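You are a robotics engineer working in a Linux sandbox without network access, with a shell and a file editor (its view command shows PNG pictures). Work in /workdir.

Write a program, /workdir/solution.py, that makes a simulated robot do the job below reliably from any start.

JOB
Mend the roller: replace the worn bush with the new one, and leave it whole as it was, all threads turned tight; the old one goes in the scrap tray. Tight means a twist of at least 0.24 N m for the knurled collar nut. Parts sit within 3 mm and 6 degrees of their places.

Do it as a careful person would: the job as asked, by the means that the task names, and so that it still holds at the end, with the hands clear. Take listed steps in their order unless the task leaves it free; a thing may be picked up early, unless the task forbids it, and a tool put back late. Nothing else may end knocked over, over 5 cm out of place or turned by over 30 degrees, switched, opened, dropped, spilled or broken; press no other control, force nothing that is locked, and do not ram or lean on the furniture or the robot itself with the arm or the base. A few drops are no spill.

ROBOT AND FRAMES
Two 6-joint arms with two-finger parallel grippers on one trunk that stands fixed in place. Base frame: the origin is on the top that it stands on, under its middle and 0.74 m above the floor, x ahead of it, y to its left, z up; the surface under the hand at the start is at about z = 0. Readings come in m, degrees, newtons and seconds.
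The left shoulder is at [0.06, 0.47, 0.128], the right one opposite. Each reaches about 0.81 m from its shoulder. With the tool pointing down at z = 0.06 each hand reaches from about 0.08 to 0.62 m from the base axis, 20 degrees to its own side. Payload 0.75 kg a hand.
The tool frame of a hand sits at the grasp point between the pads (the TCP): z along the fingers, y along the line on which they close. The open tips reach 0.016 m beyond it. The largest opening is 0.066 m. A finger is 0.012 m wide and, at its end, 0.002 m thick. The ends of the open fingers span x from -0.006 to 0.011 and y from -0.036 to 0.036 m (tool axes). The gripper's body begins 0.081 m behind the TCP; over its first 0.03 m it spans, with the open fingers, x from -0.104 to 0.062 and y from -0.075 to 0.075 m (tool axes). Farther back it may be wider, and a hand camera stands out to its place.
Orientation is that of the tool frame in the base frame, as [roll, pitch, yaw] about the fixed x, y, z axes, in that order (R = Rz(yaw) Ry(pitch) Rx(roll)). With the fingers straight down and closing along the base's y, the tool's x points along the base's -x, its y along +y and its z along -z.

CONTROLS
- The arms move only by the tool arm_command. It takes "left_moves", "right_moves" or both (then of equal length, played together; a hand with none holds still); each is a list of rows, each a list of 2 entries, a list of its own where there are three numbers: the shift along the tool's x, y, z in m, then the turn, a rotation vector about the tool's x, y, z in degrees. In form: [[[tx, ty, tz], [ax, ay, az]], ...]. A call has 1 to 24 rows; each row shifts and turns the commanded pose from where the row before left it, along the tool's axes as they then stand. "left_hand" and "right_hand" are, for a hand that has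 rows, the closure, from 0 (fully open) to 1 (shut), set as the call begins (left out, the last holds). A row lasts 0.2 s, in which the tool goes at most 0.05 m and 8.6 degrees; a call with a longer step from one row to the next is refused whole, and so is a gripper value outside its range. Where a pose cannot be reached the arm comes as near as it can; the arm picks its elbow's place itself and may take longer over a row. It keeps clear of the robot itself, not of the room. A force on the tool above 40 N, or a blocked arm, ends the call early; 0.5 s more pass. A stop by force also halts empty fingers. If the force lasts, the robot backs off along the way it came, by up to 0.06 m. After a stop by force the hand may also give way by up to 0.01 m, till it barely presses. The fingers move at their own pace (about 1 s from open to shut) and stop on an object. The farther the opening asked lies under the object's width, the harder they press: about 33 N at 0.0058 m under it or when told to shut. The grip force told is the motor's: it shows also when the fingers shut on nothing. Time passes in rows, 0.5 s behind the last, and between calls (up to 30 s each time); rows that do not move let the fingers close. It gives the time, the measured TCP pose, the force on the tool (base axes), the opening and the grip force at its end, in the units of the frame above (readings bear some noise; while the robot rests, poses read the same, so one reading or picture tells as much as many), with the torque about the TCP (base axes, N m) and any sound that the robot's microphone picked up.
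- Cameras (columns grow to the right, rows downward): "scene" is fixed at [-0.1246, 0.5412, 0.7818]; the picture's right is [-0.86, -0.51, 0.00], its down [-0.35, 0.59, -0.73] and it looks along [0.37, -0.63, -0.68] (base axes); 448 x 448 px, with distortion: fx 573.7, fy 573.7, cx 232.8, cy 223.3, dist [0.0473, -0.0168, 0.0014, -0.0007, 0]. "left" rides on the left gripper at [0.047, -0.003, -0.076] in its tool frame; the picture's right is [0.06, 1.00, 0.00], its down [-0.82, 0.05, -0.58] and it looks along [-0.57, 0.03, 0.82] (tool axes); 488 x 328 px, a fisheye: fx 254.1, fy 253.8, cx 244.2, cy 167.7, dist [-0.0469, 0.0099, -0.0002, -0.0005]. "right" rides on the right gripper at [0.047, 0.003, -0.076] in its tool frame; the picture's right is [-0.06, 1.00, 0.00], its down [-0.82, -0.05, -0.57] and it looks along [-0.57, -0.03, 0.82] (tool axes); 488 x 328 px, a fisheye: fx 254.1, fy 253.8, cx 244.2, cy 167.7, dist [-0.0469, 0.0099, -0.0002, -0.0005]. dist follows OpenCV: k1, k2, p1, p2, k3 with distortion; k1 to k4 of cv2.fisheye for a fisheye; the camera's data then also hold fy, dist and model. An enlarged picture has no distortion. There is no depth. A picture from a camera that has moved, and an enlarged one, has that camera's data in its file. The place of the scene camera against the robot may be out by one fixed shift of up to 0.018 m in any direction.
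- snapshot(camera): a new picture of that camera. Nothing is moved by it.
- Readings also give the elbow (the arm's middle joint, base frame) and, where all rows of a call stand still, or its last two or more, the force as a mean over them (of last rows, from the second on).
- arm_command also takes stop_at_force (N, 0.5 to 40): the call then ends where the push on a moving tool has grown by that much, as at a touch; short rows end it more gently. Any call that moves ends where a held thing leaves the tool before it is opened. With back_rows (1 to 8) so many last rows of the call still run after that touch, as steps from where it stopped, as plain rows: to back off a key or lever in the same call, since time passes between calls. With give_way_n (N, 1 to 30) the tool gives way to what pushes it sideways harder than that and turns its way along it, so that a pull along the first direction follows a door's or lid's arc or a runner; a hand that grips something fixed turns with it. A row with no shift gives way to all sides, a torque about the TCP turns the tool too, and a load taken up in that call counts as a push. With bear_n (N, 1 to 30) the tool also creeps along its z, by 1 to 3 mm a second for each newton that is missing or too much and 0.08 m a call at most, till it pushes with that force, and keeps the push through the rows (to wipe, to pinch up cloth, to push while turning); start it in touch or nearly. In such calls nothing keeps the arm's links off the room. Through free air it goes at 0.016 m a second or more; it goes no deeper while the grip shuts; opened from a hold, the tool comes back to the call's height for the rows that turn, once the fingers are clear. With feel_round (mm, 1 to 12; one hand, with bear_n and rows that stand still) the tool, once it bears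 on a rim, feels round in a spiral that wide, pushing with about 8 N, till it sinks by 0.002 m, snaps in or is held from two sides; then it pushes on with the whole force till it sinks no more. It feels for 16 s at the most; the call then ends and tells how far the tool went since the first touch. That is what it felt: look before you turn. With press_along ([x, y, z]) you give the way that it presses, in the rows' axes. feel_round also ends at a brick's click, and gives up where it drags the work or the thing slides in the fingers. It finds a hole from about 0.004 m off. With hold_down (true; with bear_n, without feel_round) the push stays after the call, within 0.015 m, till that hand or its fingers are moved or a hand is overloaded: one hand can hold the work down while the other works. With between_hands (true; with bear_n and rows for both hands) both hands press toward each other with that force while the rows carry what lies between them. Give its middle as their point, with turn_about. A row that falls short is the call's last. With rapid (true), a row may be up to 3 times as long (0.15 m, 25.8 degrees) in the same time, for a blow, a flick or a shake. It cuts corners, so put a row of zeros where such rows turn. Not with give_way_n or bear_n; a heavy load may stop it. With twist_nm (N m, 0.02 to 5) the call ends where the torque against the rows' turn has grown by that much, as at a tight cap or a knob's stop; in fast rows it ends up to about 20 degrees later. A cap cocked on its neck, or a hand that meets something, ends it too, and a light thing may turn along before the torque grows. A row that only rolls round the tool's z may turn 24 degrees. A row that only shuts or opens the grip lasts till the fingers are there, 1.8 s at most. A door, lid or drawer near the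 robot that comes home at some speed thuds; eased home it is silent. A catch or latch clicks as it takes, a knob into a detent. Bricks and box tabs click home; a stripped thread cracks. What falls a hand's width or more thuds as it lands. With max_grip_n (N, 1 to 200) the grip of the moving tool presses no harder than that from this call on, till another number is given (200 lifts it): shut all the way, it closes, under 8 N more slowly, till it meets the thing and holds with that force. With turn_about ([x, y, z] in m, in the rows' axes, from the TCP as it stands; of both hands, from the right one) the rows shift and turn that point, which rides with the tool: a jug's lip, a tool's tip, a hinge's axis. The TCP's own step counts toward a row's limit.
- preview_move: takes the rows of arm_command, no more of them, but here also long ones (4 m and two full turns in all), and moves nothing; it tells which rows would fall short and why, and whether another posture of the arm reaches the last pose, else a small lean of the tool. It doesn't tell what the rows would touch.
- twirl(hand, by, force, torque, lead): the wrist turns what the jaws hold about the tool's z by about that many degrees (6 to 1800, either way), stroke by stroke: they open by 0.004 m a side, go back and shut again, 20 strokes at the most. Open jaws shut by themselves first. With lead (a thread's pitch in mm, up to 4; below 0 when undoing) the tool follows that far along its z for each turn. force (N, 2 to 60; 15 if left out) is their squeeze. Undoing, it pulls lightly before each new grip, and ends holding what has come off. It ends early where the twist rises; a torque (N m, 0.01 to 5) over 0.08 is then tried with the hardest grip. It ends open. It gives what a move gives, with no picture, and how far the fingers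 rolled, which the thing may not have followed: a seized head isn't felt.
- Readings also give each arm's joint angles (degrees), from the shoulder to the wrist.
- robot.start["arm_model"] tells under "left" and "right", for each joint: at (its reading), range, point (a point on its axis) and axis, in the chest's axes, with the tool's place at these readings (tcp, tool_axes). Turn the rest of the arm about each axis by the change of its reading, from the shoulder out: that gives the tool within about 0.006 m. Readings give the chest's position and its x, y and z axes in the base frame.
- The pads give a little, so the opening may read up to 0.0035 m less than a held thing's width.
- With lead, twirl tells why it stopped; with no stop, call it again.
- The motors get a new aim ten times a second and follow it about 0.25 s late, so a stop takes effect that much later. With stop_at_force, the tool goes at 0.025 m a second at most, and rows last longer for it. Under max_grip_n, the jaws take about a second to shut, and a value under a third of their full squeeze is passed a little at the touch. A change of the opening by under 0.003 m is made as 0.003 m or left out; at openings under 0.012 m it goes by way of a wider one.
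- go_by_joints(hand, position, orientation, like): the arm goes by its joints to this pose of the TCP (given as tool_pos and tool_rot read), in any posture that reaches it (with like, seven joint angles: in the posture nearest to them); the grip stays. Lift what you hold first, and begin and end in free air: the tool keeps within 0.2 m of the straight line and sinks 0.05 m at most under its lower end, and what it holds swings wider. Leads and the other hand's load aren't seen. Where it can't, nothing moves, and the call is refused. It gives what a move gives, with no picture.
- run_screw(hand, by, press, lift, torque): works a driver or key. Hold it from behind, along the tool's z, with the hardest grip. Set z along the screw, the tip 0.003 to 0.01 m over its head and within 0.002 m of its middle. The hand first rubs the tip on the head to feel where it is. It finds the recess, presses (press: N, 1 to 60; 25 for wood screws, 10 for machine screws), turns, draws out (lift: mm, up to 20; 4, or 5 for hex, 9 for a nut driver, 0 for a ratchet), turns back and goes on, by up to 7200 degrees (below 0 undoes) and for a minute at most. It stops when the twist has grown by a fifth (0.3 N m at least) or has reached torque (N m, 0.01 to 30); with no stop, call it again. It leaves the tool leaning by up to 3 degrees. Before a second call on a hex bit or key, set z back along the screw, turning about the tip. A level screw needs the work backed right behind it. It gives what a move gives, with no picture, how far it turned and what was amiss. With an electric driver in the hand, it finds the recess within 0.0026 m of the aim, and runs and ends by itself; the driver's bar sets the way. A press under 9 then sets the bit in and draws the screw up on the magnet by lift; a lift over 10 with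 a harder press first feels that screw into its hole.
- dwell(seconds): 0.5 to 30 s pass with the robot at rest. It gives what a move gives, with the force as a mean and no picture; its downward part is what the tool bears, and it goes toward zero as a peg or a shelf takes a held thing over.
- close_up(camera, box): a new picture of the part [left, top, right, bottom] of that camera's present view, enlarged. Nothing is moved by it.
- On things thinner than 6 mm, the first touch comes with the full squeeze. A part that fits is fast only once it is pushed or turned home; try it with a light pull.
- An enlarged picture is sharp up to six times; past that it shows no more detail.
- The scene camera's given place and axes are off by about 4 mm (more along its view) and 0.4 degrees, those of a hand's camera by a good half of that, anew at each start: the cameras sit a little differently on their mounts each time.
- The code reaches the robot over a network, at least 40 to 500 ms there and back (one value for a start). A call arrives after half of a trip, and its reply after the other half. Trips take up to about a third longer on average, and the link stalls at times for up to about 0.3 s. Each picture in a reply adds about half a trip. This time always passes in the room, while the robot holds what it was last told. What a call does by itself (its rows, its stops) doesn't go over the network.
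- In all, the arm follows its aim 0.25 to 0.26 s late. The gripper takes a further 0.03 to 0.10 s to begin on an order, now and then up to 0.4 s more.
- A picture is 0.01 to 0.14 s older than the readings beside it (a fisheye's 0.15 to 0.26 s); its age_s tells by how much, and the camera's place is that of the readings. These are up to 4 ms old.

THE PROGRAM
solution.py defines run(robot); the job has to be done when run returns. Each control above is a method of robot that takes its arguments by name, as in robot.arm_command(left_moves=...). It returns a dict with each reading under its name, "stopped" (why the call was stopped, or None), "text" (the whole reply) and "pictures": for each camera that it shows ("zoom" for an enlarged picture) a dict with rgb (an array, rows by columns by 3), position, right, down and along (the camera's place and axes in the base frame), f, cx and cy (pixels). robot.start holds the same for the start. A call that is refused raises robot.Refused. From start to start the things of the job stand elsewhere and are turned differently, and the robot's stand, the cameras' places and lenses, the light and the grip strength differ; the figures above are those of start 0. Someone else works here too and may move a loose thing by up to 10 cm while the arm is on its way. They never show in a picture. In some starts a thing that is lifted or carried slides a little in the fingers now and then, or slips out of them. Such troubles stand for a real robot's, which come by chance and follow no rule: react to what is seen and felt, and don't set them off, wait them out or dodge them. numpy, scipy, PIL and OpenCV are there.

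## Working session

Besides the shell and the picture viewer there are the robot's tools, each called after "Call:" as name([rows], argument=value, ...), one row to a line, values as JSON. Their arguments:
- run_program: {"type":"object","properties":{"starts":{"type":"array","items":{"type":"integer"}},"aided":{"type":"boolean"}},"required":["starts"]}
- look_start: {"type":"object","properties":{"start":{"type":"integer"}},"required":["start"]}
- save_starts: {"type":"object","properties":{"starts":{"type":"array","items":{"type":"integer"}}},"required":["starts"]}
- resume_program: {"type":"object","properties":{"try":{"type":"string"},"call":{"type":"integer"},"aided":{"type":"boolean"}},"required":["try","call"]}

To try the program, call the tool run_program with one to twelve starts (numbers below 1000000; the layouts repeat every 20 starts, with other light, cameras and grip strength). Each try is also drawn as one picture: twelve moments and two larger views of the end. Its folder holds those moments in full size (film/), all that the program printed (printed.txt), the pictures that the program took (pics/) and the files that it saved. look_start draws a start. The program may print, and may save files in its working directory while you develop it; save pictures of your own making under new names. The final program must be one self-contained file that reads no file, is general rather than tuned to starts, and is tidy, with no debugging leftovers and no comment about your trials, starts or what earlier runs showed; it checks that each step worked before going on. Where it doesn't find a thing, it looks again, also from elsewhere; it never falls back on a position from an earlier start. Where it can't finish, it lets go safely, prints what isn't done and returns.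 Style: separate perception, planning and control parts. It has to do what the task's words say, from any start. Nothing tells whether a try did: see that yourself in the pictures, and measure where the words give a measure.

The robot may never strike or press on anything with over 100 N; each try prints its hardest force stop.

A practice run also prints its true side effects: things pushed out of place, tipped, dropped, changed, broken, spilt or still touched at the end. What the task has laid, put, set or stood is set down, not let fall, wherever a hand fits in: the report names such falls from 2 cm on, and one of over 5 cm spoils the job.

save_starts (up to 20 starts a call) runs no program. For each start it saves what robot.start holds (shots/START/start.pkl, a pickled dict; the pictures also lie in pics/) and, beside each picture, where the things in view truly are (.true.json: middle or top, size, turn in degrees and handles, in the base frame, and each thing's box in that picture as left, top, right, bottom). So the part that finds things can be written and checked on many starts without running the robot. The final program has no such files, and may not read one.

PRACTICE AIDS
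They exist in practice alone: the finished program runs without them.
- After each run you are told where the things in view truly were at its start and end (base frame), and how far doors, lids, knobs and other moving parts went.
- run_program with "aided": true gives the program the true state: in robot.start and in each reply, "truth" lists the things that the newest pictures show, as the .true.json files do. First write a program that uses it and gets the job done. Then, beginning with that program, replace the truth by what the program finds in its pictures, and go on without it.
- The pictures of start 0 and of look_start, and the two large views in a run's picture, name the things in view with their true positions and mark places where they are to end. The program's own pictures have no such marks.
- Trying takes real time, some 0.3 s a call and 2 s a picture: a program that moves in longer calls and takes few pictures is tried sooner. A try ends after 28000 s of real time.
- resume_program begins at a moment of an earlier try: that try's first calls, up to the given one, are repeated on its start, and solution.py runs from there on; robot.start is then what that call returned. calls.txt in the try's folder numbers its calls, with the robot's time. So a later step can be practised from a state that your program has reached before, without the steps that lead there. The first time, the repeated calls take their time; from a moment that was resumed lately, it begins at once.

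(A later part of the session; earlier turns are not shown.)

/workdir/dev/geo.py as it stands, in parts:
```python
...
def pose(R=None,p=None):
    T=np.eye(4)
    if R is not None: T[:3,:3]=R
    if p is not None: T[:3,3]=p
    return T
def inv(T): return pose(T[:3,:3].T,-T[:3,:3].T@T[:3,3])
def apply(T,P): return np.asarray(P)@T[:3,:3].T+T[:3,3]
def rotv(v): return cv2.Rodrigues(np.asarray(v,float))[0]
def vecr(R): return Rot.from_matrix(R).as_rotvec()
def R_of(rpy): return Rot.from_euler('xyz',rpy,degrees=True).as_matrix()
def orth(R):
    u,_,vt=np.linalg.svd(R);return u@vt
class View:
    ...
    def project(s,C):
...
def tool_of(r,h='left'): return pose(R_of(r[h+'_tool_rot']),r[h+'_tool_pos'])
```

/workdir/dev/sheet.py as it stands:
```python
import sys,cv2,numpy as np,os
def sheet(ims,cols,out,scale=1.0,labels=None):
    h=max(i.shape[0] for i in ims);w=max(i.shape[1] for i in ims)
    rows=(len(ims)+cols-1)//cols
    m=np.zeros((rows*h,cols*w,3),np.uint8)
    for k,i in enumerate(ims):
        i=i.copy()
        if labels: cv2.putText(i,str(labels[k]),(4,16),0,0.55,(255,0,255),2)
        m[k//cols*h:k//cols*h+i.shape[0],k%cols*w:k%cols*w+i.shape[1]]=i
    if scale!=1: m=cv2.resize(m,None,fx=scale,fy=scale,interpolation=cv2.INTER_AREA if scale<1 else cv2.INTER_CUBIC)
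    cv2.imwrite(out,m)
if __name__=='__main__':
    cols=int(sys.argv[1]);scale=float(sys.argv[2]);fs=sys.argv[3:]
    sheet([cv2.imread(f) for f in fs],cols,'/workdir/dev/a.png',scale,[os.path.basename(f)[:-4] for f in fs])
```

View /workdir/dev/a.png

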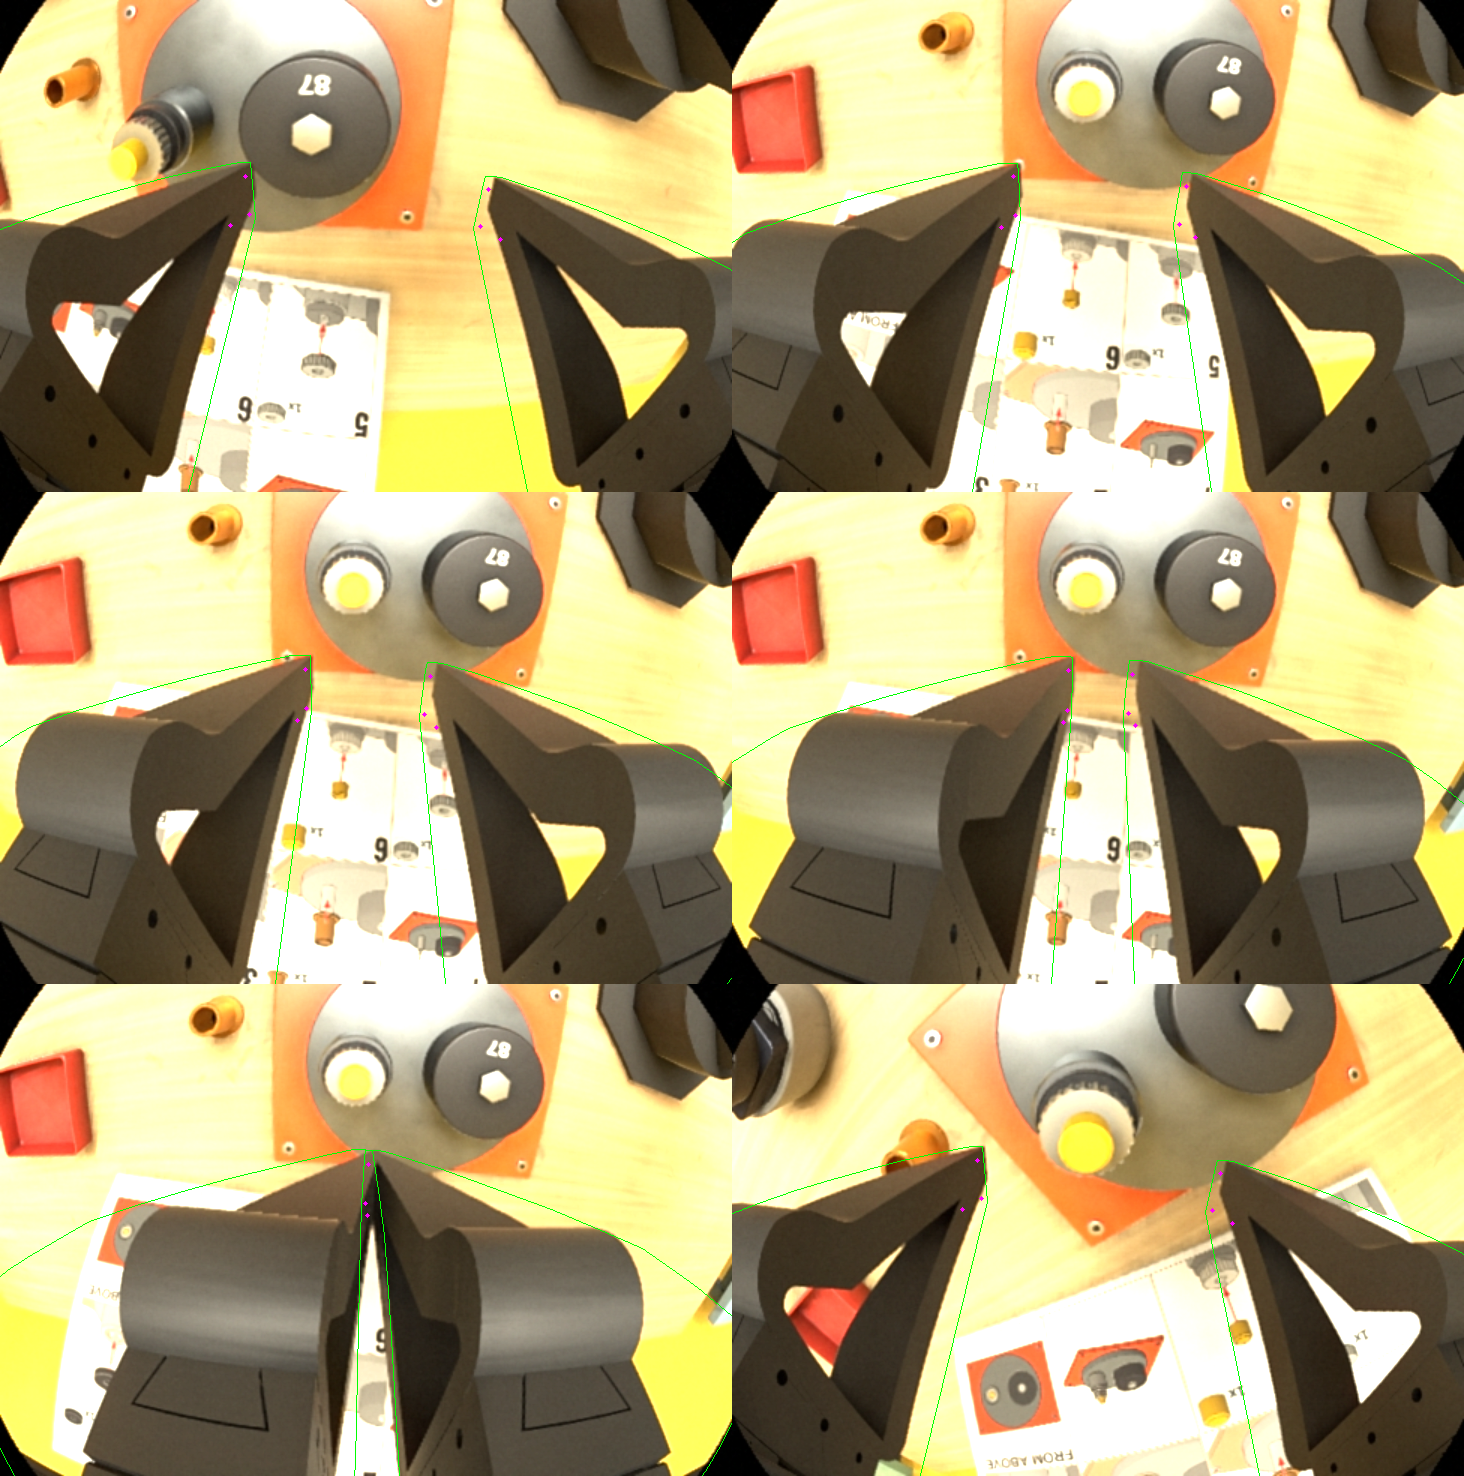

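```bash
cd /workdir; cat >> dev/geo.py <<'E'

MOUNT={'left':pose(orth(np.array([[0.0598,0.9982,0],[-0.8165,0.0489,-0.5752],[-0.5742,0.0344,0.818]]).T),[0.047,-0.003,-0.075]),
 'right':pose(orth(np.array([[-0.0598,0.9982,0],[-0.8165,-0.0489,-0.5752],[-0.5742,-0.0344,0.818]]).T),[0.047,0.0028,-0.0764])}
FING=np.array([[0.012,-0.003,0.020],[-0.008,-0.003,0.018],[0.012,0.004,0.020],
 [0.021,-0.002,-0.035],[0.021,0.045,-0.035],[0.022,0.06,-0.06],[-0.02,-0.002,-0.08],[0.02,-0.002,-0.08],[-0.02,0.06,-0.08]])
def free_mask(v,o,M):
    m=np.zeros((v.h,v.w),np.uint8)
    cv2.circle(m,(int(v.cx),int(v.cy)),int(0.505*v.w),1,-1)
    t=np.linspace(0,1,8)[:,None,None,None]
    for s in(1,-1):
        P=(FING+[0,o/2,0])*[1,s,1]
        D=(P[:,None]*t+P[None]*(1-t)).reshape(-1,3)
        cv2.fillConvexPoly(m,cv2.convexHull(v.project(apply(inv(M),D)).astype(np.int32)),0)
    m[:2]=0;m[-2:]=0;m[:,:2]=0;m[:,-2:]=0
    return m
def blocked(o,P,cyls):
    """segments o->P hitting upright cylinders (cx,cy,r,z0,z1)"""
    hit=np.zeros(len(P),bool);d=P-o
    for cx,cy,r,z0,z1 in cyls:
        a=np.maximum(d[:,0]**2+d[:,1]**2,1e-12);b=d[:,0]*(o[0]-cx)+d[:,1]*(o[1]-cy);c=(o[0]-cx)**2+(o[1]-cy)**2-r*r
        q=b*b-a*c;sq=np.sqrt(np.maximum(q,0));dz=np.where(np.abs(d[:,2])<1e-9,1e-9,d[:,2])
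        t0,t1=(z0-o[2])/dz,(z1-o[2])/dz
        lo=np.maximum(np.maximum((-b-sq)/a,np.minimum(t0,t1)),0);hi=np.minimum(np.minimum((-b+sq)/a,np.maximum(t0,t1)),0.995)
        hit|=(q>0)&(lo<hi)
    return hit
def seek(v,uv,n,chan,reach,sig=0.7):
    """returns offset along n, strength"""
    s=np.arange(-reach-1.5,reach+1.51,0.5)
    t=np.stack([-n[:,1],n[:,0]],1)
    prof=0
    for k in(-1,0,1):
        q=(uv[:,None]+s[None,:,None]*n[:,None]+k*t[:,None]).astype(np.float32)
        prof=prof+cv2.remap(v.img,q[...,0],q[...,1],cv2.INTER_LINEAR,borderMode=cv2.BORDER_REPLICATE)/3
    g=(prof[:,4:]-prof[:,:-4])+(prof[:,3:-1]-prof[:,1:-3]);g/=3;s=s[2:-2]
    sg=np.einsum('nmc,nc->nm',g,chan)
    e=np.where((np.abs(chan).sum(1)>0)[:,None],sg,np.linalg.norm(g,axis=2))
    w=np.exp(-0.5*(s/(1.2*reach))**2)
    i=np.clip(np.argmax((e*w)[:,1:-1],1)+1,1,len(s)-2);r=np.arange(len(uv))
    a,b,c=e[r,i-1],e[r,i],e[r,i+1]
    ok=(b>=a)&(b>=c)
    return s[i]+0.5*np.clip(0.5*(a-c)/np.minimum(a-2*b+c,-1e-6),-1,1),np.where(ok,b,0)
E
cat > dev/ba.py <<'E'
import sys;sys.path.insert(0,'dev')
from geo import *
from sheet import sheet
import pickle
from scipy.optimize import least_squares
from scipy.sparse import lil_matrix
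np.set_printoptions(suppress=True,precision=4,linewidth=200)
log=pickle.load(open('runs/005_start19/log.pkl','rb'))
G=dict(hx=0.096,y0=-0.068,y1=0.178,zp=0.012,dy=0.055,dr=0.092,dz=0.034,by=0.094,br=0.043,bz=0.074,cr=0.0088,cz=0.120,nr=0.0176,nz=0.105,ux=-0.037,uy=-0.117,fr=0.02,fz=0.004,ur=0.014,uz=0.044)
RG=[-1,1,0];RB=[1,0,-1]
def circ(cx,cy,r,z,n):
    a=np.arange(n)*2*np.pi/n;N=np.c_[np.cos(a),np.sin(a),0*a];return N*r+[cx,cy,z],N
def model(g):
    out=[]
    t=np.linspace(0.03,0.97,45)[:,None]
    c=np.array([[g['hx'],g['y0']],[g['hx'],g['y1']],[-g['hx'],g['y1']],[-g['hx'],g['y0']]]);NN=[[1,0,0],[0,1,0],[-1,0,0],[0,-1,0]]
    for i in range(4): out.append((np.c_[c[i]*(1-t)+c[(i+1)%4]*t,np.full(len(t),g['zp'])],np.tile(NN[i],(len(t),1)),RG))
    out.append((*circ(0,g['dy'],g['dr'],g['dz'],140),RB))
    out.append((*circ(0,g['by'],g['br'],g['bz'],70),[.5,.5,.5]))
    out.append((*circ(0,0,g['cr'],g['cz'],24),[-.5,-.5,1]))
    out.append((*circ(0,0,g['nr'],g['nz'],40),[0,0,0]))
    out.append((*circ(g['ux'],g['uy'],g['fr'],g['fz'],30),[0,0,0]))
    out.append((*circ(g['ux'],g['uy'],g['ur'],g['uz'],24),[0,0,0]))
    return np.vstack([o[0] for o in out]),np.vstack([o[1] for o in out]).astype(float),np.vstack([np.tile(o[2],(len(o[0]),1)) for o in out]).astype(float),np.concatenate([[i]*len(o[0]) for i,o in enumerate(out)])
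def cyls(g): return [(0,g['dy'],g['dr']-.001,.012,g['dz']-.001),(0,g['by'],g['br']-.001,.034,g['bz']-.001),(0,0,.0245,.034,.078),(0,0,.021,.078,.089),(0,0,.0165,.089,.104),(0,0,.008,.105,.119),(g['ux'],g['uy'],.013,0,.043)]
def meas(v,T,g,reach,groups):
    P,N,ch,grp=model(g);o=T[:3,3];Ti=inv(T)
    ok=(np.einsum('ij,ij->i',N,o-P)<0)&~blocked(o,P,cyls(g))&np.isin(grp,groups)
    uv=v.project(apply(Ti,P));tt=v.project(apply(Ti,P+1e-4*np.cross([0,0,1],N)))-uv;n=np.c_[tt[:,1],-tt[:,0]];n/=np.linalg.norm(n,axis=1)[:,None]
    n*=np.sign(np.einsum('ij,ij->i',n,v.project(apply(Ti,P+1e-4*N))-uv))[:,None]
    i=np.round(uv).astype(int);ok&=(i[:,0]>=0)&(i[:,0]<v.w)&(i[:,1]>=0)&(i[:,1]<v.h)
    ok[ok]&=v.free[i[ok,1],i[ok,0]]>0
    idx=np.flatnonzero(ok);d,st=seek(v,uv[idx],n[idx],ch[idx],reach)
    k=st>8;idx=idx[k]
    return idx,uv[idx]+d[k,None]*n[idx],n[idx]
def upd(T,x): return T@pose(rotv(x[:3]),x[3:6])
def fit(v,T,g,sched,groups):
    P=model(g)[0]
    for reach in sched:
        idx,q,n=meas(v,T,g,reach,groups)
        f=lambda x:np.r_[np.einsum('ij,ij->i',v.project(apply(inv(upd(T,x)),P[idx]))-q,n),x[3:]*reach*30]
        r=least_squares(f,np.zeros(6),loss='cauchy',f_scale=max(0.4,reach/5),x_scale=[1,1,1,.2,.2,.2]);T=upd(T,r.x)
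    return T,idx,r.fun[:-3]
if __name__=='__main__':
    V=[];Ts=[];W=pose(None,[-0.19,-0.15,0])
    for l in log:
        v=View(l['pic']);v.free=free_mask(v,l['r']['left_opening'],MOUNT['left'])
        T,idx,res=fit(v,W@v.T,G,[28,20,14,8,5,3,2],[0,1,2,3,4]);V.append(v);Ts.append(T)
    keys=list(G);g0=dict(G)
    sig={k:0.01 for k in keys};sig.update(dz=0.0002,nz=0.0002,fr=0.0002,uz=0.0005,ux=0.0005,uy=0.0005,fz=.0005)
    for it in range(5):
        M=[meas(v,T,G,4 if it<2 else 2,range(10)) for v,T in zip(V,Ts)]
        def f(x):
            g={k:G[k]+x[i] for i,k in enumerate(keys)};P=model(g)[0];out=[]
            for j,(v,T,(idx,q,n)) in enumerate(zip(V,Ts,M)):
                out.append(np.einsum('ij,ij->i',v.project(apply(inv(upd(T,x[len(keys)+6*j:][:6])),P[idx]))-q,n))
            out.append([0.3*(g[k]-g0[k])/sig[k] for k in keys])
            return np.concatenate(out)
        x=np.zeros(len(keys)+6*len(V))
        for _ in range(4):
            r0=f(x);w=1/np.sqrt(1+(r0/0.4)**2);w[-len(keys):]=1
            J=np.array([(f(x+1e-6*e)-r0)/1e-6 for e in np.eye(len(x))]).T
            x-=np.linalg.lstsq(J*w[:,None],r0*w,rcond=None)[0]
        G={k:G[k]+x[i] for i,k in enumerate(keys)};Ts=[upd(T,x[len(keys)+6*j:][:6]) for j,T in enumerate(Ts)]
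        print(np.median(np.abs(f(x))),{k:round(float(G[k])*1000,2) for k in keys})
    ims=[]
    for v,T,l,(idx,q,n) in zip(V,Ts,log,M):
        tt=inv(W)@T@inv(MOUNT['left']);tr=v.T@inv(MOUNT['left'])
        print(l['cmd'][0],len(idx),'dp',np.round((tt[:3,3]-tr[:3,3])*1000,1),'dr',np.round(np.degrees(vecr(tt[:3,:3]@tr[:3,:3].T)),2),l['r']['left_joint angles'])
        im=cv2.resize(v.rgb[:,:,::-1],None,fx=1.5,fy=1.5)
        for p in v.project(apply(inv(T),model(G)[0][idx])): cv2.circle(im,tuple(np.round(p*1.5+.25).astype(int)),1,(0,255,0),-1)
        ims.append(im[:300])
    sheet([ims[i] for i in(0,2,5,10,13,14,18,19)],2,'dev/a.png')
    pickle.dump((G,Ts),open('dev/ba.pkl','wb'))
E
time python3 dev/ba.py
```

```text
0.2980213285701899 {'hx': 98.72, 'y0': -69.25, 'y1': 178.06, 'zp': 11.15, 'dy': 54.37, 'dr': 92.61, 'dz': 33.85, 'by': 93.95, 'br': 42.77, 'bz': 72.67, 'cr': 8.67, 'cz': 119.85, 'nr': 17.22, 'nz': 105.19, 'ux': -36.4, 'uy': -117.12, 'fr': 19.47, 'fz': 4.3, 'ur': 13.3, 'uz': 43.46}
0.11288539251119314 {'hx': 99.09, 'y0': -69.36, 'y1': 178.48, 'zp': 10.93, 'dy': 54.47, 'dr': 92.77, 'dz': 33.8, 'by': 94.11, 'br': 42.85, 'bz': 72.69, 'cr': 8.79, 'cz': 119.86, 'nr': 17.25, 'nz': 105.21, 'ux': -36.41, 'uy': -117.0, 'fr': 19.55, 'fz': 4.43, 'ur': 13.44, 'uz': 43.56}
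0.08943774504207 {'hx': 99.07, 'y0': -69.3, 'y1': 178.41, 'zp': 10.92, 'dy': 54.47, 'dr': 92.73, 'dz': 33.77, 'by': 94.11, 'br': 42.84, 'bz': 72.62, 'cr': 8.81, 'cz': 119.71, 'nr': 17.22, 'nz': 105.24, 'ux': -36.33, 'uy': -116.82, 'fr': 19.6, 'fz': 4.37, 'ur': 13.6, 'uz': 43.57}
0.08840166145378942 {'hx': 99.07, 'y0': -69.31, 'y1': 178.41, 'zp': 10.91, 'dy': 54.46, 'dr': 92.73, 'dz': 33.78, 'by': 94.11, 'br': 42.84, 'bz': 72.61, 'cr': 8.81, 'cz': 119.69, 'nr': 17.23, 'nz': 105.24, 'ux': -36.33, 'uy': -116.81, 'fr': 19.61, 'fz': 4.36, 'ur': 13.65, 'uz': 43.51}
0.08855387457945338 {'hx': 99.05, 'y0': -69.29, 'y1': 178.38, 'zp': 10.95, 'dy': 54.45, 'dr': 92.72, 'dz': 33.78, 'by': 94.09, 'br': 42.84, 'bz': 72.63, 'cr': 8.81, 'cz': 119.75, 'nr': 17.23, 'nz': 105.25, 'ux': -36.33, 'uy': -116.82, 'fr': 19.59, 'fz': 4.38, 'ur': 13.65, 'uz': 43.48}
[0.15 0.2  0.28] 342 dp [4.9 2.3 0.2] dr [1.06 0.43 0.82] [72.2, -13.8, 0.0, 95.5, -0.4, 98.6, 72.2]
[0.19 0.15 0.22] 250 dp [3.6 3.1 0.7] dr [0.93 0.4  0.79] [68.4, -3.3, 0.0, 95.5, -0.4, 88.2, 68.6]
[0.19 0.15 0.16] 195 dp [3.8 3.  1. ] dr [0.91 0.36 0.79] [68.4, -1.7, 0.0, 104.6, -0.4, 76.5, 68.6]
[0.19 0.15 0.16] 197 dp [2.6 2.3 1.1] dr [1.08 0.54 0.75] [68.4, -1.4, 0.0, 104.7, -0.8, 76.5, 28.9]
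[0.19 0.15 0.16] 164 dp [0.9 2.6 1.1] dr [1.27 0.45 0.93] [68.3, -1.4, 0.0, 104.7, -0.7, 76.7, -11.5]
[0.19 0.15 0.16] 197 dp [0.4 4.1 1. ] dr [1.39 0.38 0.85] [68.3, -1.3, 0.0, 104.7, -0.8, 76.4, -51.3]
[0.19 0.15 0.16] 203 dp [0.5 5.5 0.9] dr [1.42 0.19 0.83] [68.3, -1.2, 0.0, 104.7, -0.9, 76.5, -91.4]
[0.19 0.15 0.16] 154 dp [1.  2.6 0.8] dr [1.28 0.51 0.94] [68.2, -1.2, 0.0, 104.7, -0.6, 76.8, -12.0]
[0.19 0.15 0.16] 184 dp [3.8 3.1 1.1] dr [0.88 0.4  0.78] [68.2, -1.2, 0.0, 104.6, -0.7, 76.6, 68.1]
[0.19 0.15 0.16] 201 dp [4.5 4.4 1.3] dr [0.89 0.25 0.74] [68.3, -1.1, 0.0, 104.5, -0.7, 76.6, 108.2]
[0.19 0.15 0.16] 177 dp [4.  5.6 1. ] dr [1.05 0.02 0.82] [68.3, -1.1, 0.0, 104.5, -0.7, 76.6, 148.1]
[0.19 0.15 0.16] 188 dp [3.9 3.1 1.1] dr [0.88 0.4  0.82] [68.2, -1.1, 0.0, 104.5, -0.7, 76.6, 68.5]
[0.19  0.15  0.145] 184 dp [3.7 3.2 1.2] dr [0.89 0.4  0.8 ] [68.2, -1.1, 0.0, 106.5, -0.7, 73.9, 68.3]
[0.12 0.17 0.16] 137 dp [5.5 3.1 1.4] dr [0.99 0.33 0.69] [79.0, -7.0, 0.0, 112.3, -0.7, 75.5, 79.0]
[0.1  0.17 0.14] 133 dp [6.6 2.7 2. ] dr [ 0.74 -0.08  0.9 ] [92.3, -7.2, 0.0, 117.2, -16.4, 72.0, 97.7]
[0.19 0.17 0.2 ] 241 dp [3.8 2.6 0.9] dr [0.95 0.42 0.77] [67.0, -6.2, 0.0, 102.4, -0.8, 83.8, 66.9]
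[0.22 0.17 0.2 ] 291 dp [2.1 2.  0.9] dr [1.19 0.48 0.59] [53.2, 3.3, 0.0, 93.4, 15.1, 95.2, 53.1]
[0.17 0.05 0.2 ] 149 dp [4.5 4.  0.2] dr [1.02 0.13 0.99] [75.6, 15.0, 0.0, 76.0, -0.6, 89.5, 75.6]
[0.17 0.05 0.15] 86 dp [17.2 14.3  5.5] dr [-0.12  3.81  0.92] [75.7, 15.7, 0.0, 83.5, -0.6, 80.7, 120.6]
[0.17 0.05 0.12] 126 dp [4.1 9.  2.1] dr [0.75 0.16 0.72] [75.7, 16.8, 0.0, 87.7, -0.6, 75.2, 165.2]
[0.17 0.05 0.2 ] 147 dp [4.9 4.1 0.3] dr [0.94 0.23 1.01] [75.7, 16.4, 0.0, 76.3, -0.7, 89.5, 75.8]
[0.17 0.27 0.2 ] 228 dp [3.9 1.2 1.4] dr [1.06 0.65 0.81] [61.6, -23.8, 0.0, 119.0, -0.6, 85.2, 61.5]
[0.19 0.15 0.25] 246 dp [3.9 3.2 0.5] dr [0.94 0.37 0.82] [68.4, -3.1, 0.0, 89.6, -0.7, 93.6, 68.2]
[0.19 0.15 0.25] 242 dp [3.7 3.  0.2] dr [0.93 0.34 0.8 ] [68.4, -3.0, 0.0, 89.4, -0.6, 93.7, 68.2]
[0.19 0.15 0.25] 238 dp [3.8 2.9 0.4] dr [0.94 0.37 0.8 ] [68.4, -3.0, 0.0, 89.3, -0.6, 93.7, 68.2]
[0.19 0.15 0.25] 240 dp [3.7 2.8 0.5] dr [0.97 0.36 0.8 ] [68.4, -3.0, 0.0, 89.2, -0.6, 93.7, 68.2]
real	0m12.211s
user	0m14.502s
sys	0m0.380s
```

View /workdir/dev/a.png

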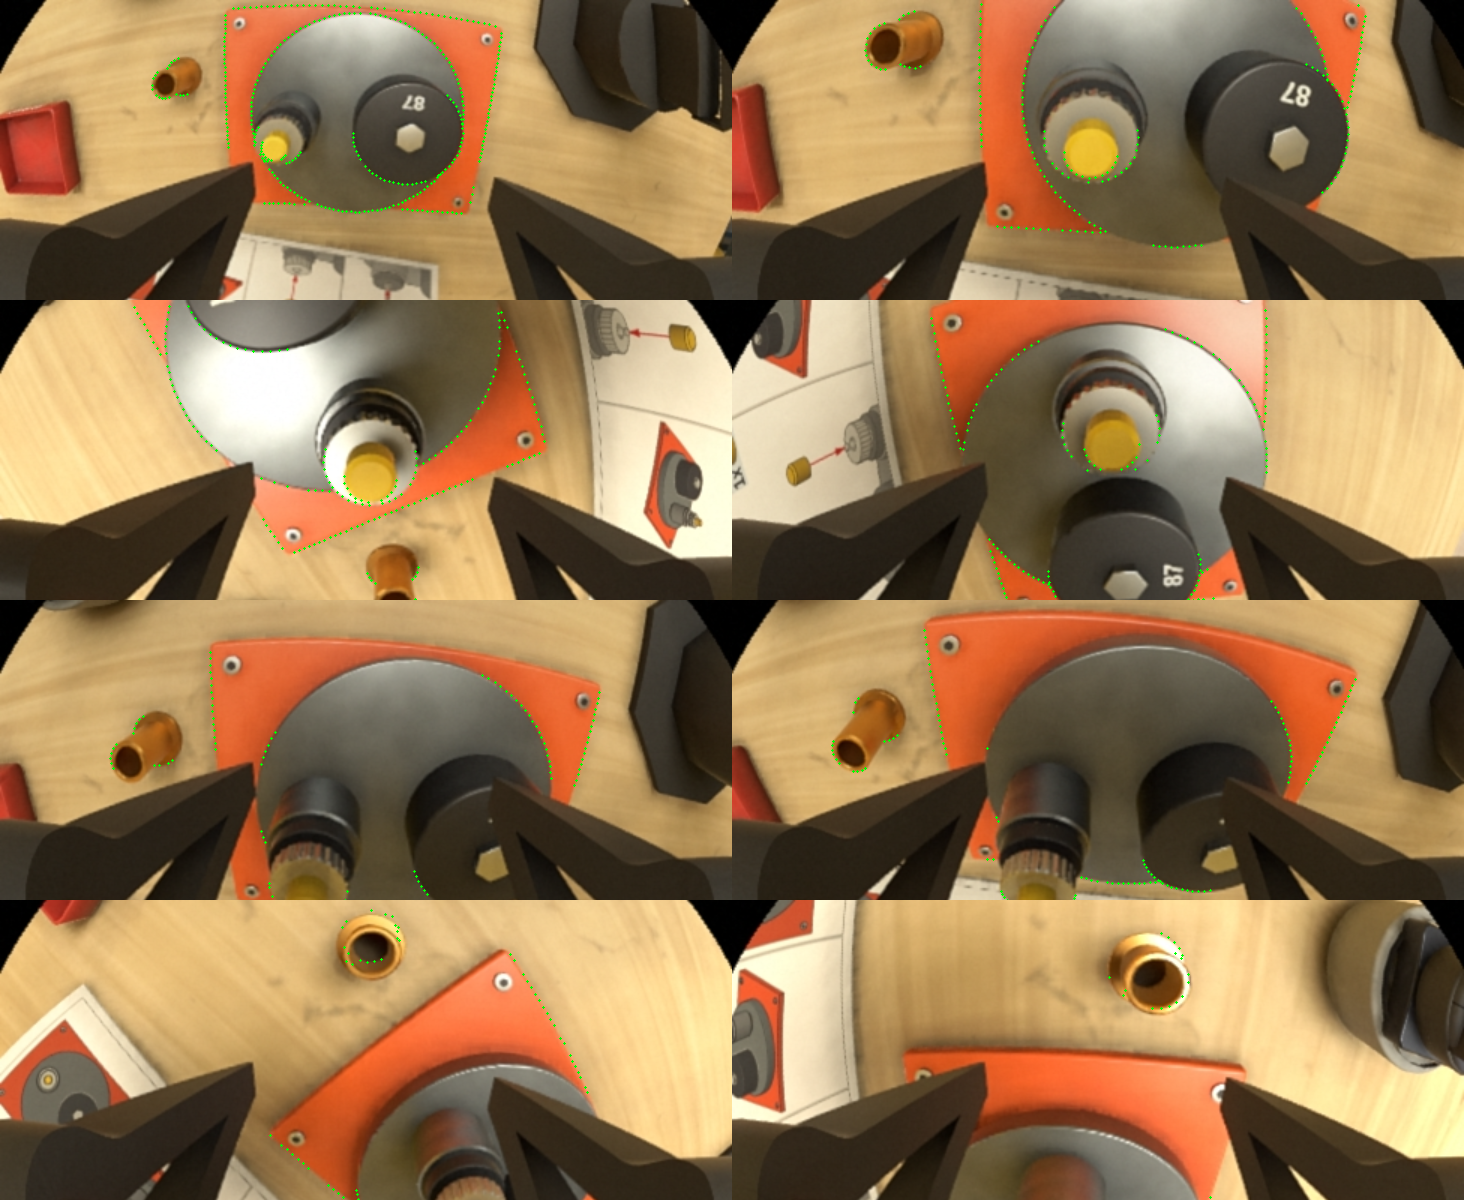

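```bash
cd /workdir; cat > dev/kin.py <<'E'
class Chain:
    def __init__(s,start,side):
        m=start['arm_model'][side]
        chest=pose(np.array(start['chest axes']).T,start['chest position'])
        s.live=[i for i,a in enumerate(m['axis']) if np.linalg.norm(a)>0.5]
        s.at=np.radians(m['at'])[s.live];s.range=np.radians(m['range'])[s.live]
        s.axis=np.array(m['axis'])[s.live]@chest[:3,:3].T;s.axis/=np.linalg.norm(s.axis,axis=1)[:,None]
        s.point=apply(chest,np.array(m['point'])[s.live])
        s.home=chest@pose(orth(np.array(m['tool_axes']).T),m['tcp'])
    def fk(s,q,jac=False):
        T=np.eye(4);ax=[];pt=[]
        for a,p,d in zip(s.axis,s.point,q-s.at):
            ax.append(T[:3,:3]@a);pt.append(apply(T,p));R=rotv(a*d);T=T@pose(R,p-R@p)
        T=T@s.home
        if not jac: return T
        ax=np.array(ax);return T,np.c_[np.cross(ax,T[:3,3]-np.array(pt)),ax].T
    def ik(s,T,q):
        for _ in range(30):
            F,J=s.fk(q,True);e=np.r_[T[:3,3]-F[:3,3],vecr(T[:3,:3]@F[:3,:3].T)]
            if np.abs(e).max()<1e-6: break
            d=np.linalg.solve(J.T@J+1e-6*np.eye(6),J.T@e);q=q+d*min(1,0.4/max(1e-9,np.abs(d).max()))
        return q
E
cat > dev/x1.py <<'E'
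import pickle
def run(robot):
    np.set_printoptions(suppress=True,precision=2,linewidth=200)
    st=robot.start;ch=Chain(st,'left');log=[]
    C=tool_of(st);qc=ch.ik(C,ch.at)
    def send(qs,hold=2,**kw):
        nonlocal C,qc
        rows=[]
        for q in qs:
            T=ch.fk(q);D=inv(C)@T;rows.append([D[:3,3].tolist(),np.degrees(vecr(D[:3,:3])).tolist()]);C=T;qc=q
        rows+=[[[0,0,0],[0,0,0]]]*hold
        r=robot.arm_command(left_moves=rows,**kw)
        qm=np.radians(r['left_joint angles'])[ch.live];qp=ch.ik(tool_of(r),qm)
        log.append((qc,qm,qp,r['time']))
        return np.degrees(qp-qc),np.degrees(qm-qc),r
    def to(q,n): return send([qc+(q-qc)*(i+1)/n for i in range(n)])
    R0=R_of([180,0,180])
    for P in ([0.19,0.15,0.2],[0.2,-0.03,0.12]):
        q0=ch.ik(pose(R0,[P[0],P[1],0.2]),qc);to(q0,10)
        q0=ch.ik(pose(R0,P),qc);print('arrive',to(q0,10)[:2])
        for k in range(3):
            r=robot.dwell(seconds=2);print('dwell',np.degrees(ch.ik(tool_of(r),qc)-qc))
        s=np.radians([1,1,-1,1,-1,1])
        for sg in (1,-1):
            print('ramp',sg)
            for k in range(7):
                a,b,r=to(qc+sg*s*0.5,1);print(np.degrees(qc-q0)[0].round(2),a*np.sign(s),b*np.sign(s),r['left_wrist_force'])
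        for sg in (1,-1,1,-1):
            a,b,r=to(q0+sg*s*3,4);print('swing',sg,a*np.sign(s),b*np.sign(s))
        a,b,r=send([q0+s*x for x in np.repeat([2,-1.7,1.4,-1.2,1,-.8,.7,-.6,.5,-.4,0],2)]);print('dither',a,b)
        a,b,r=send([q0+s*x for x in [2,-2,1.8,-1.7,1.6,-1.5,1.4,-1.3,1.2,-1.1,1,-.9,.8,-.7,.6,-.5,.4,0]]);print('dither',a,b)
    pickle.dump(log,open('log.pkl','wb'))
E
cat dev/geo.py dev/kin.py dev/x1.py > solution.py
```

```text
(no output)
```

Call:
run_program(starts=[19,3])

```text
start 19: the program crashed; ended at 42 s after 24 calls; force stops 0; side effects: none; picture: runs/006_start19/film.png
truly, at the start (base frame, m): new bush middle [0.153, 0.033, 0.022], turned -174.0 degrees; steel sleeve middle [0.19, 0.15, 0.058], turned -90.0 degrees; thrust collar middle [0.19, 0.15, 0.084], turned -90.0 degrees; knurled collar nut middle [0.19, 0.15, 0.097], turned -90.0 degrees; grease nipple cap middle [0.19, 0.15, 0.113], turned -90.0 degrees; scrap tray top [0.21, -0.2, 0.004], turned -93.0 degrees; roller leaflet middle [0.429, 0.09, 0.133], turned -98.0 degrees; scrap tray middle [0.21, -0.2, 0.018], turned -93.0 degrees
truly, at the end (base frame, m): new bush middle [0.153, 0.033, 0.022], turned -174.0 degrees; steel sleeve middle [0.19, 0.15, 0.058], turned -90.0 degrees; thrust collar middle [0.19, 0.15, 0.084], turned -90.0 degrees; knurled collar nut middle [0.19, 0.15, 0.097], turned -90.0 degrees; grease nipple cap middle [0.19, 0.15, 0.113], turned -90.0 degrees; scrap tray top [0.21, -0.2, 0.004], turned -93.0 degrees; roller leaflet middle [0.429, 0.09, 0.133], turned -98.0 degrees; scrap tray middle [0.21, -0.2, 0.018], turned -93.0 degrees
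  0.04] [ 0.25 -0.6  -0.44 -0.64 -0.24  0.09] [-0.8, 1.6, -1.2]
1.0 [ 0.35 -0.28 -0.37 -0.95 -0.5   0.55] [ 0.35 -0.2  -0.34 -0.94 -0.54  0.59] [-1.6, 3.8, -1.7]
1.5 [ 0.27 -0.39 -0.45 -0.63 -0.27  0.38] [ 0.35 -0.4  -0.44 -0.64 -0.24  0.49] [-1.3, 3.3, -1.2]
2.0 [ 0.19 -0.32 -0.5  -0.59 -0.3   0.24] [ 0.15 -0.3  -0.44 -0.54 -0.34  0.19] [-1.5, 3.5, -2.8]
2.5 [ 0.3  -0.34 -0.48 -0.88 -0.16  0.32] [ 0.35 -0.3  -0.44 -0.84 -0.24  0.29] [-1.5, 3.6, -1.7]
3.0 [ 0.18 -0.13 -0.17 -0.87 -0.51  0.04] [ 0.15 -0.2  -0.24 -0.84 -0.44  0.09] [-1.5, 3.5, -1.0]
3.5 [ 0.24 -0.11 -0.15 -0.85 -0.64  0.05] [ 0.25 -0.1  -0.14 -0.84 -0.64 -0.01] [-0.8, 2.6, -1.7]
ramp -1
3.0 [ 0.6   0.38  0.26 -0.54 -0.    0.43] [ 0.55  0.4   0.26 -0.54  0.06  0.39] [0.9, -1.6, 2.6]
2.5 [ 0.38  0.84  0.3  -0.46  0.2   0.24] [ 0.45  0.8   0.36 -0.44  0.16  0.29] [0.6, -3.2, 0.4]
2.0 [ 0.51  1.2   0.23 -0.57  0.27  0.54] [ 0.55  1.2   0.26 -0.54  0.26  0.59] [1.1, -3.3, 2.2]
1.5 [ 0.29  1.15  0.15 -0.21  0.09  0.34] [ 0.35  1.1   0.16 -0.24  0.16  0.39] [0.3, -4.6, 1.3]
1.0 [ 0.54  1.08  0.08 -0.67  0.3   0.6 ] [ 0.55  1.1   0.16 -0.64  0.26  0.59] [0.6, -3.0, 0.7]
0.5 [ 0.37  1.21  0.25 -0.38  0.2   0.55] [ 0.35  1.2   0.26 -0.34  0.16  0.49] [2.0, -4.8, 1.2]
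0.0 [ 0.53  1.43  0.53 -0.54 -0.18  0.39] [ 0.55  1.4   0.46 -0.54 -0.24  0.39] [1.6, -3.7, 0.4]
swing 1 [ 0.18 -0.24 -0.52 -0.75 -0.21  0.13] [ 0.25 -0.3  -0.44 -0.74 -0.24  0.19]
swing -1 [ 0.65  1.21  0.3  -0.46  0.42  0.92] [ 0.65  1.2   0.36 -0.44  0.36  0.89]
swing 1 [ 0.06 -0.4  -0.63 -0.9  -0.42  0.03] [ 0.05 -0.4  -0.64 -0.94 -0.44  0.09]
swing -1 [ 0.57  1.09  0.13 -0.3   0.41  0.62] [ 0.65  1.1   0.16 -0.34  0.36  0.69]
Traceback (most recent call last):
  File "solution.py", line 138, in run
    a,b,r=send([q0+s*x for x in np.repeat([2,-1.7,1.4,-1.2,1,-.8,.7,-.6,.5,-.4,0],2)]);print('dither',a,b)
          ~~~~^^^^^^^^^^^^^^^^^^^^^^^^^^^^^^^^^^^^^^^^^^^^^^^^^^^^^^^^^^^^^^^^^^^^^^^^
  File "solution.py", line 120, in send
    r=robot.arm_command(left_moves=rows,**kw)
Refused: row 1 steps farther than a row can; nothing moved

start 3: the program crashed; ended at 46 s after 24 calls; force stops 0; side effects: none; picture: runs/006_start3/film.png
truly, at the start (base frame, m): new bush middle [0.321, -0.043, 0.022], turned 41.0 degrees; steel sleeve middle [0.24, 0.1, 0.058], turned -90.0 degrees; thrust collar middle [0.24, 0.1, 0.084], turned -90.0 degrees; knurled collar nut middle [0.24, 0.1, 0.097], turned -90.0 degrees; grease nipple cap middle [0.24, 0.1, 0.113], turned -90.0 degrees; scrap tray top [0.222, -0.172, 0.004], turned 178.0 degrees; scrap tray middle [0.222, -0.172, 0.018], turned 178.0 degrees; roller leaflet middle [0.508, 0.067, 0.133], turned -91.0 degrees
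truly, at the end (base frame, m): new bush middle [0.321, -0.043, 0.022], turned 41.0 degrees; steel sleeve middle [0.24, 0.1, 0.058], turned -90.0 degrees; thrust collar middle [0.24, 0.1, 0.084], turned -90.0 degrees; knurled collar nut middle [0.24, 0.1, 0.097], turned -90.0 degrees; grease nipple cap middle [0.24, 0.1, 0.113], turned -90.0 degrees; scrap tray top [0.222, -0.172, 0.004], turned 178.0 degrees; scrap tray middle [0.222, -0.172, 0.018], turned 178.0 degrees; roller leaflet middle [0.508, 0.067, 0.133], turned -91.0 degrees
 -0.64 -0.44  0.17  0.12] [-0.07  0.19 -0.71 -0.44  0.22  0.05] [0.8, -1.3, -0.6]
1.0 [-0.12 -0.36 -0.99 -0.26 -0.12 -0.01] [-0.07 -0.31 -1.01 -0.24 -0.08 -0.05] [-0.2, 1.7, -1.7]
1.5 [ 0.13 -0.78 -0.87 -0.34 -0.02  0.2 ] [ 0.13 -0.81 -0.91 -0.34  0.02  0.25] [-2.0, 3.2, -1.7]
2.0 [ 0.01 -0.7  -0.64 -0.56 -0.45  0.16] [ 0.03 -0.71 -0.71 -0.54 -0.38  0.05] [-1.8, 4.2, -0.9]
2.5 [-0.06 -0.68 -0.69 -0.37  0.15 -0.1 ] [-0.07 -0.71 -0.71 -0.44  0.22 -0.05] [0.1, 2.4, -0.2]
3.0 [ 0.12 -0.68 -0.75 -0.62 -0.03  0.15] [ 0.13 -0.71 -0.81 -0.54  0.02  0.05] [-0.8, 2.9, -1.9]
3.5 [ 0.14 -0.67 -0.61 -0.61 -0.29  0.13] [ 0.13 -0.71 -0.71 -0.54 -0.18  0.05] [-0.4, 3.6, -0.9]
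ramp -1
3.0 [ 0.47 -0.2  -0.18 -0.38  0.33  0.48] [ 0.53 -0.21 -0.21 -0.34  0.32  0.45] [-0.3, -0.2, 0.3]
2.5 [ 0.59  0.22  0.24 -0.47  0.28  0.66] [ 0.63  0.29  0.29 -0.44  0.32  0.65] [0.1, -1.4, 0.5]
2.0 [ 0.29  0.76  0.17 -0.37  0.46  0.4 ] [ 0.33  0.79  0.19 -0.34  0.42  0.35] [0.1, -2.7, 0.5]
1.5 [ 0.38  0.93  0.13 -0.22  0.43  0.53] [ 0.43  0.99  0.09 -0.24  0.42  0.45] [0.7, -4.0, 0.7]
1.0 [0.36 1.2  0.3  0.   0.28 0.55] [ 0.33  1.19  0.19 -0.04  0.32  0.45] [0.7, -3.5, 0.8]
0.5 [ 0.41  1.02  0.19 -0.37  0.39  0.59] [ 0.43  0.99  0.19 -0.34  0.52  0.65] [1.1, -4.3, 0.3]
0.0 [ 0.41  1.07  0.16 -0.22  0.36  0.63] [ 0.33  1.09  0.19 -0.14  0.42  0.55] [0.6, -5.4, 0.4]
swing 1 [ 0.06 -0.8  -0.82 -0.4  -0.05  0.17] [ 0.03 -0.71 -0.81 -0.44 -0.08  0.15]
swing -1 [ 0.17  0.99  0.21 -0.02  0.44  0.08] [ 0.23  0.99  0.19 -0.04  0.42  0.05]
swing 1 [-0.03 -0.79 -0.64 -0.58 -0.17 -0.09] [ 0.03 -0.81 -0.61 -0.54 -0.18 -0.15]
swing -1 [0.46 1.17 0.45 0.1  0.32 0.45] [0.43 1.09 0.39 0.06 0.42 0.45]
Traceback (most recent call last):
  File "solution.py", line 138, in run
    a,b,r=send([q0+s*x for x in np.repeat([2,-1.7,1.4,-1.2,1,-.8,.7,-.6,.5,-.4,0],2)]);print('dither',a,b)
          ~~~~^^^^^^^^^^^^^^^^^^^^^^^^^^^^^^^^^^^^^^^^^^^^^^^^^^^^^^^^^^^^^^^^^^^^^^^^
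  File "solution.py", line 120, in send
    r=robot.arm_command(left_moves=rows,**kw)
Refused: row 1 steps farther than a row can; nothing moved
```

```bash
cd /workdir; for d in $(ls -d runs/* | tail -2); do echo $d; cat $d/printed.txt; done
```

```text
runs/006_start19
arrive (array([ 0.25, -0.49, -0.22, -0.39,  0.34,  0.09]), array([ 0.25, -0.5 , -0.16, -0.34,  0.34,  0.09]))
dwell [ 0.35 -0.49 -0.06 -0.43  0.28  0.19]
dwell [ 0.37 -0.49  0.03 -0.43  0.18  0.21]
dwell [ 0.39 -0.43  0.01 -0.47  0.23  0.24]
ramp 1
0.5 [ 0.22 -0.61 -0.51 -0.67 -0.21  0.04] [ 0.25 -0.6  -0.44 -0.64 -0.24  0.09] [-0.8, 1.6, -1.2]
1.0 [ 0.35 -0.28 -0.37 -0.95 -0.5   0.55] [ 0.35 -0.2  -0.34 -0.94 -0.54  0.59] [-1.6, 3.8, -1.7]
1.5 [ 0.27 -0.39 -0.45 -0.63 -0.27  0.38] [ 0.35 -0.4  -0.44 -0.64 -0.24  0.49] [-1.3, 3.3, -1.2]
2.0 [ 0.19 -0.32 -0.5  -0.59 -0.3   0.24] [ 0.15 -0.3  -0.44 -0.54 -0.34  0.19] [-1.5, 3.5, -2.8]
2.5 [ 0.3  -0.34 -0.48 -0.88 -0.16  0.32] [ 0.35 -0.3  -0.44 -0.84 -0.24  0.29] [-1.5, 3.6, -1.7]
3.0 [ 0.18 -0.13 -0.17 -0.87 -0.51  0.04] [ 0.15 -0.2  -0.24 -0.84 -0.44  0.09] [-1.5, 3.5, -1.0]
3.5 [ 0.24 -0.11 -0.15 -0.85 -0.64  0.05] [ 0.25 -0.1  -0.14 -0.84 -0.64 -0.01] [-0.8, 2.6, -1.7]
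ramp -1
3.0 [ 0.6   0.38  0.26 -0.54 -0.    0.43] [ 0.55  0.4   0.26 -0.54  0.06  0.39] [0.9, -1.6, 2.6]
2.5 [ 0.38  0.84  0.3  -0.46  0.2   0.24] [ 0.45  0.8   0.36 -0.44  0.16  0.29] [0.6, -3.2, 0.4]
2.0 [ 0.51  1.2   0.23 -0.57  0.27  0.54] [ 0.55  1.2   0.26 -0.54  0.26  0.59] [1.1, -3.3, 2.2]
1.5 [ 0.29  1.15  0.15 -0.21  0.09  0.34] [ 0.35  1.1   0.16 -0.24  0.16  0.39] [0.3, -4.6, 1.3]
1.0 [ 0.54  1.08  0.08 -0.67  0.3   0.6 ] [ 0.55  1.1   0.16 -0.64  0.26  0.59] [0.6, -3.0, 0.7]
0.5 [ 0.37  1.21  0.25 -0.38  0.2   0.55] [ 0.35  1.2   0.26 -0.34  0.16  0.49] [2.0, -4.8, 1.2]
0.0 [ 0.53  1.43  0.53 -0.54 -0.18  0.39] [ 0.55  1.4   0.46 -0.54 -0.24  0.39] [1.6, -3.7, 0.4]
swing 1 [ 0.18 -0.24 -0.52 -0.75 -0.21  0.13] [ 0.25 -0.3  -0.44 -0.74 -0.24  0.19]
swing -1 [ 0.65  1.21  0.3  -0.46  0.42  0.92] [ 0.65  1.2   0.36 -0.44  0.36  0.89]
swing 1 [ 0.06 -0.4  -0.63 -0.9  -0.42  0.03] [ 0.05 -0.4  -0.64 -0.94 -0.44  0.09]
swing -1 [ 0.57  1.09  0.13 -0.3   0.41  0.62] [ 0.65  1.1   0.16 -0.34  0.36  0.69]
Traceback (most recent call last):
  File "solution.py", line 138, in run
    a,b,r=send([q0+s*x for x in np.repeat([2,-1.7,1.4,-1.2,1,-.8,.7,-.6,.5,-.4,0],2)]);print('dither',a,b)
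          ~~~~^^^^^^^^^^^^^^^^^^^^^^^^^^^^^^^^^^^^^^^^^^^^^^^^^^^^^^^^^^^^^^^^^^^^^^^^
  File "solution.py", line 120, in send
    r=robot.arm_command(left_moves=rows,**kw)
Refused: row 1 steps farther than a row can; nothing moved
runs/006_start3
arrive (array([-0.15,  0.92, -0.06, -0.17,  0.37,  0.07]), array([-0.17,  0.89,  0.01, -0.14,  0.38,  0.05]))
dwell [-0.1   0.89 -0.07 -0.17  0.4   0.11]
dwell [-0.03  0.81  0.   -0.26  0.37  0.2 ]
dwell [-0.04  0.73  0.07 -0.23  0.3   0.08]
ramp 1
0.5 [-0.08  0.16 -0.64 -0.44  0.17  0.12] [-0.07  0.19 -0.71 -0.44  0.22  0.05] [0.8, -1.3, -0.6]
1.0 [-0.12 -0.36 -0.99 -0.26 -0.12 -0.01] [-0.07 -0.31 -1.01 -0.24 -0.08 -0.05] [-0.2, 1.7, -1.7]
1.5 [ 0.13 -0.78 -0.87 -0.34 -0.02  0.2 ] [ 0.13 -0.81 -0.91 -0.34  0.02  0.25] [-2.0, 3.2, -1.7]
2.0 [ 0.01 -0.7  -0.64 -0.56 -0.45  0.16] [ 0.03 -0.71 -0.71 -0.54 -0.38  0.05] [-1.8, 4.2, -0.9]
2.5 [-0.06 -0.68 -0.69 -0.37  0.15 -0.1 ] [-0.07 -0.71 -0.71 -0.44  0.22 -0.05] [0.1, 2.4, -0.2]
3.0 [ 0.12 -0.68 -0.75 -0.62 -0.03  0.15] [ 0.13 -0.71 -0.81 -0.54  0.02  0.05] [-0.8, 2.9, -1.9]
3.5 [ 0.14 -0.67 -0.61 -0.61 -0.29  0.13] [ 0.13 -0.71 -0.71 -0.54 -0.18  0.05] [-0.4, 3.6, -0.9]
ramp -1
3.0 [ 0.47 -0.2  -0.18 -0.38  0.33  0.48] [ 0.53 -0.21 -0.21 -0.34  0.32  0.45] [-0.3, -0.2, 0.3]
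2.5 [ 0.59  0.22  0.24 -0.47  0.28  0.66] [ 0.63  0.29  0.29 -0.44  0.32  0.65] [0.1, -1.4, 0.5]
2.0 [ 0.29  0.76  0.17 -0.37  0.46  0.4 ] [ 0.33  0.79  0.19 -0.34  0.42  0.35] [0.1, -2.7, 0.5]
1.5 [ 0.38  0.93  0.13 -0.22  0.43  0.53] [ 0.43  0.99  0.09 -0.24  0.42  0.45] [0.7, -4.0, 0.7]
1.0 [0.36 1.2  0.3  0.   0.28 0.55] [ 0.33  1.19  0.19 -0.04  0.32  0.45] [0.7, -3.5, 0.8]
0.5 [ 0.41  1.02  0.19 -0.37  0.39  0.59] [ 0.43  0.99  0.19 -0.34  0.52  0.65] [1.1, -4.3, 0.3]
0.0 [ 0.41  1.07  0.16 -0.22  0.36  0.63] [ 0.33  1.09  0.19 -0.14  0.42  0.55] [0.6, -5.4, 0.4]
swing 1 [ 0.06 -0.8  -0.82 -0.4  -0.05  0.17] [ 0.03 -0.71 -0.81 -0.44 -0.08  0.15]
swing -1 [ 0.17  0.99  0.21 -0.02  0.44  0.08] [ 0.23  0.99  0.19 -0.04  0.42  0.05]
swing 1 [-0.03 -0.79 -0.64 -0.58 -0.17 -0.09] [ 0.03 -0.81 -0.61 -0.54 -0.18 -0.15]
swing -1 [0.46 1.17 0.45 0.1  0.32 0.45] [0.43 1.09 0.39 0.06 0.42 0.45]
Traceback (most recent call last):
  File "solution.py", line 138, in run
    a,b,r=send([q0+s*x for x in np.repeat([2,-1.7,1.4,-1.2,1,-.8,.7,-.6,.5,-.4,0],2)]);print('dither',a,b)
          ~~~~^^^^^^^^^^^^^^^^^^^^^^^^^^^^^^^^^^^^^^^^^^^^^^^^^^^^^^^^^^^^^^^^^^^^^^^^
  File "solution.py", line 120, in send
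    r=robot.arm_command(left_moves=rows,**kw)
Refused: row 1 steps farther than a row can; nothing moved
```

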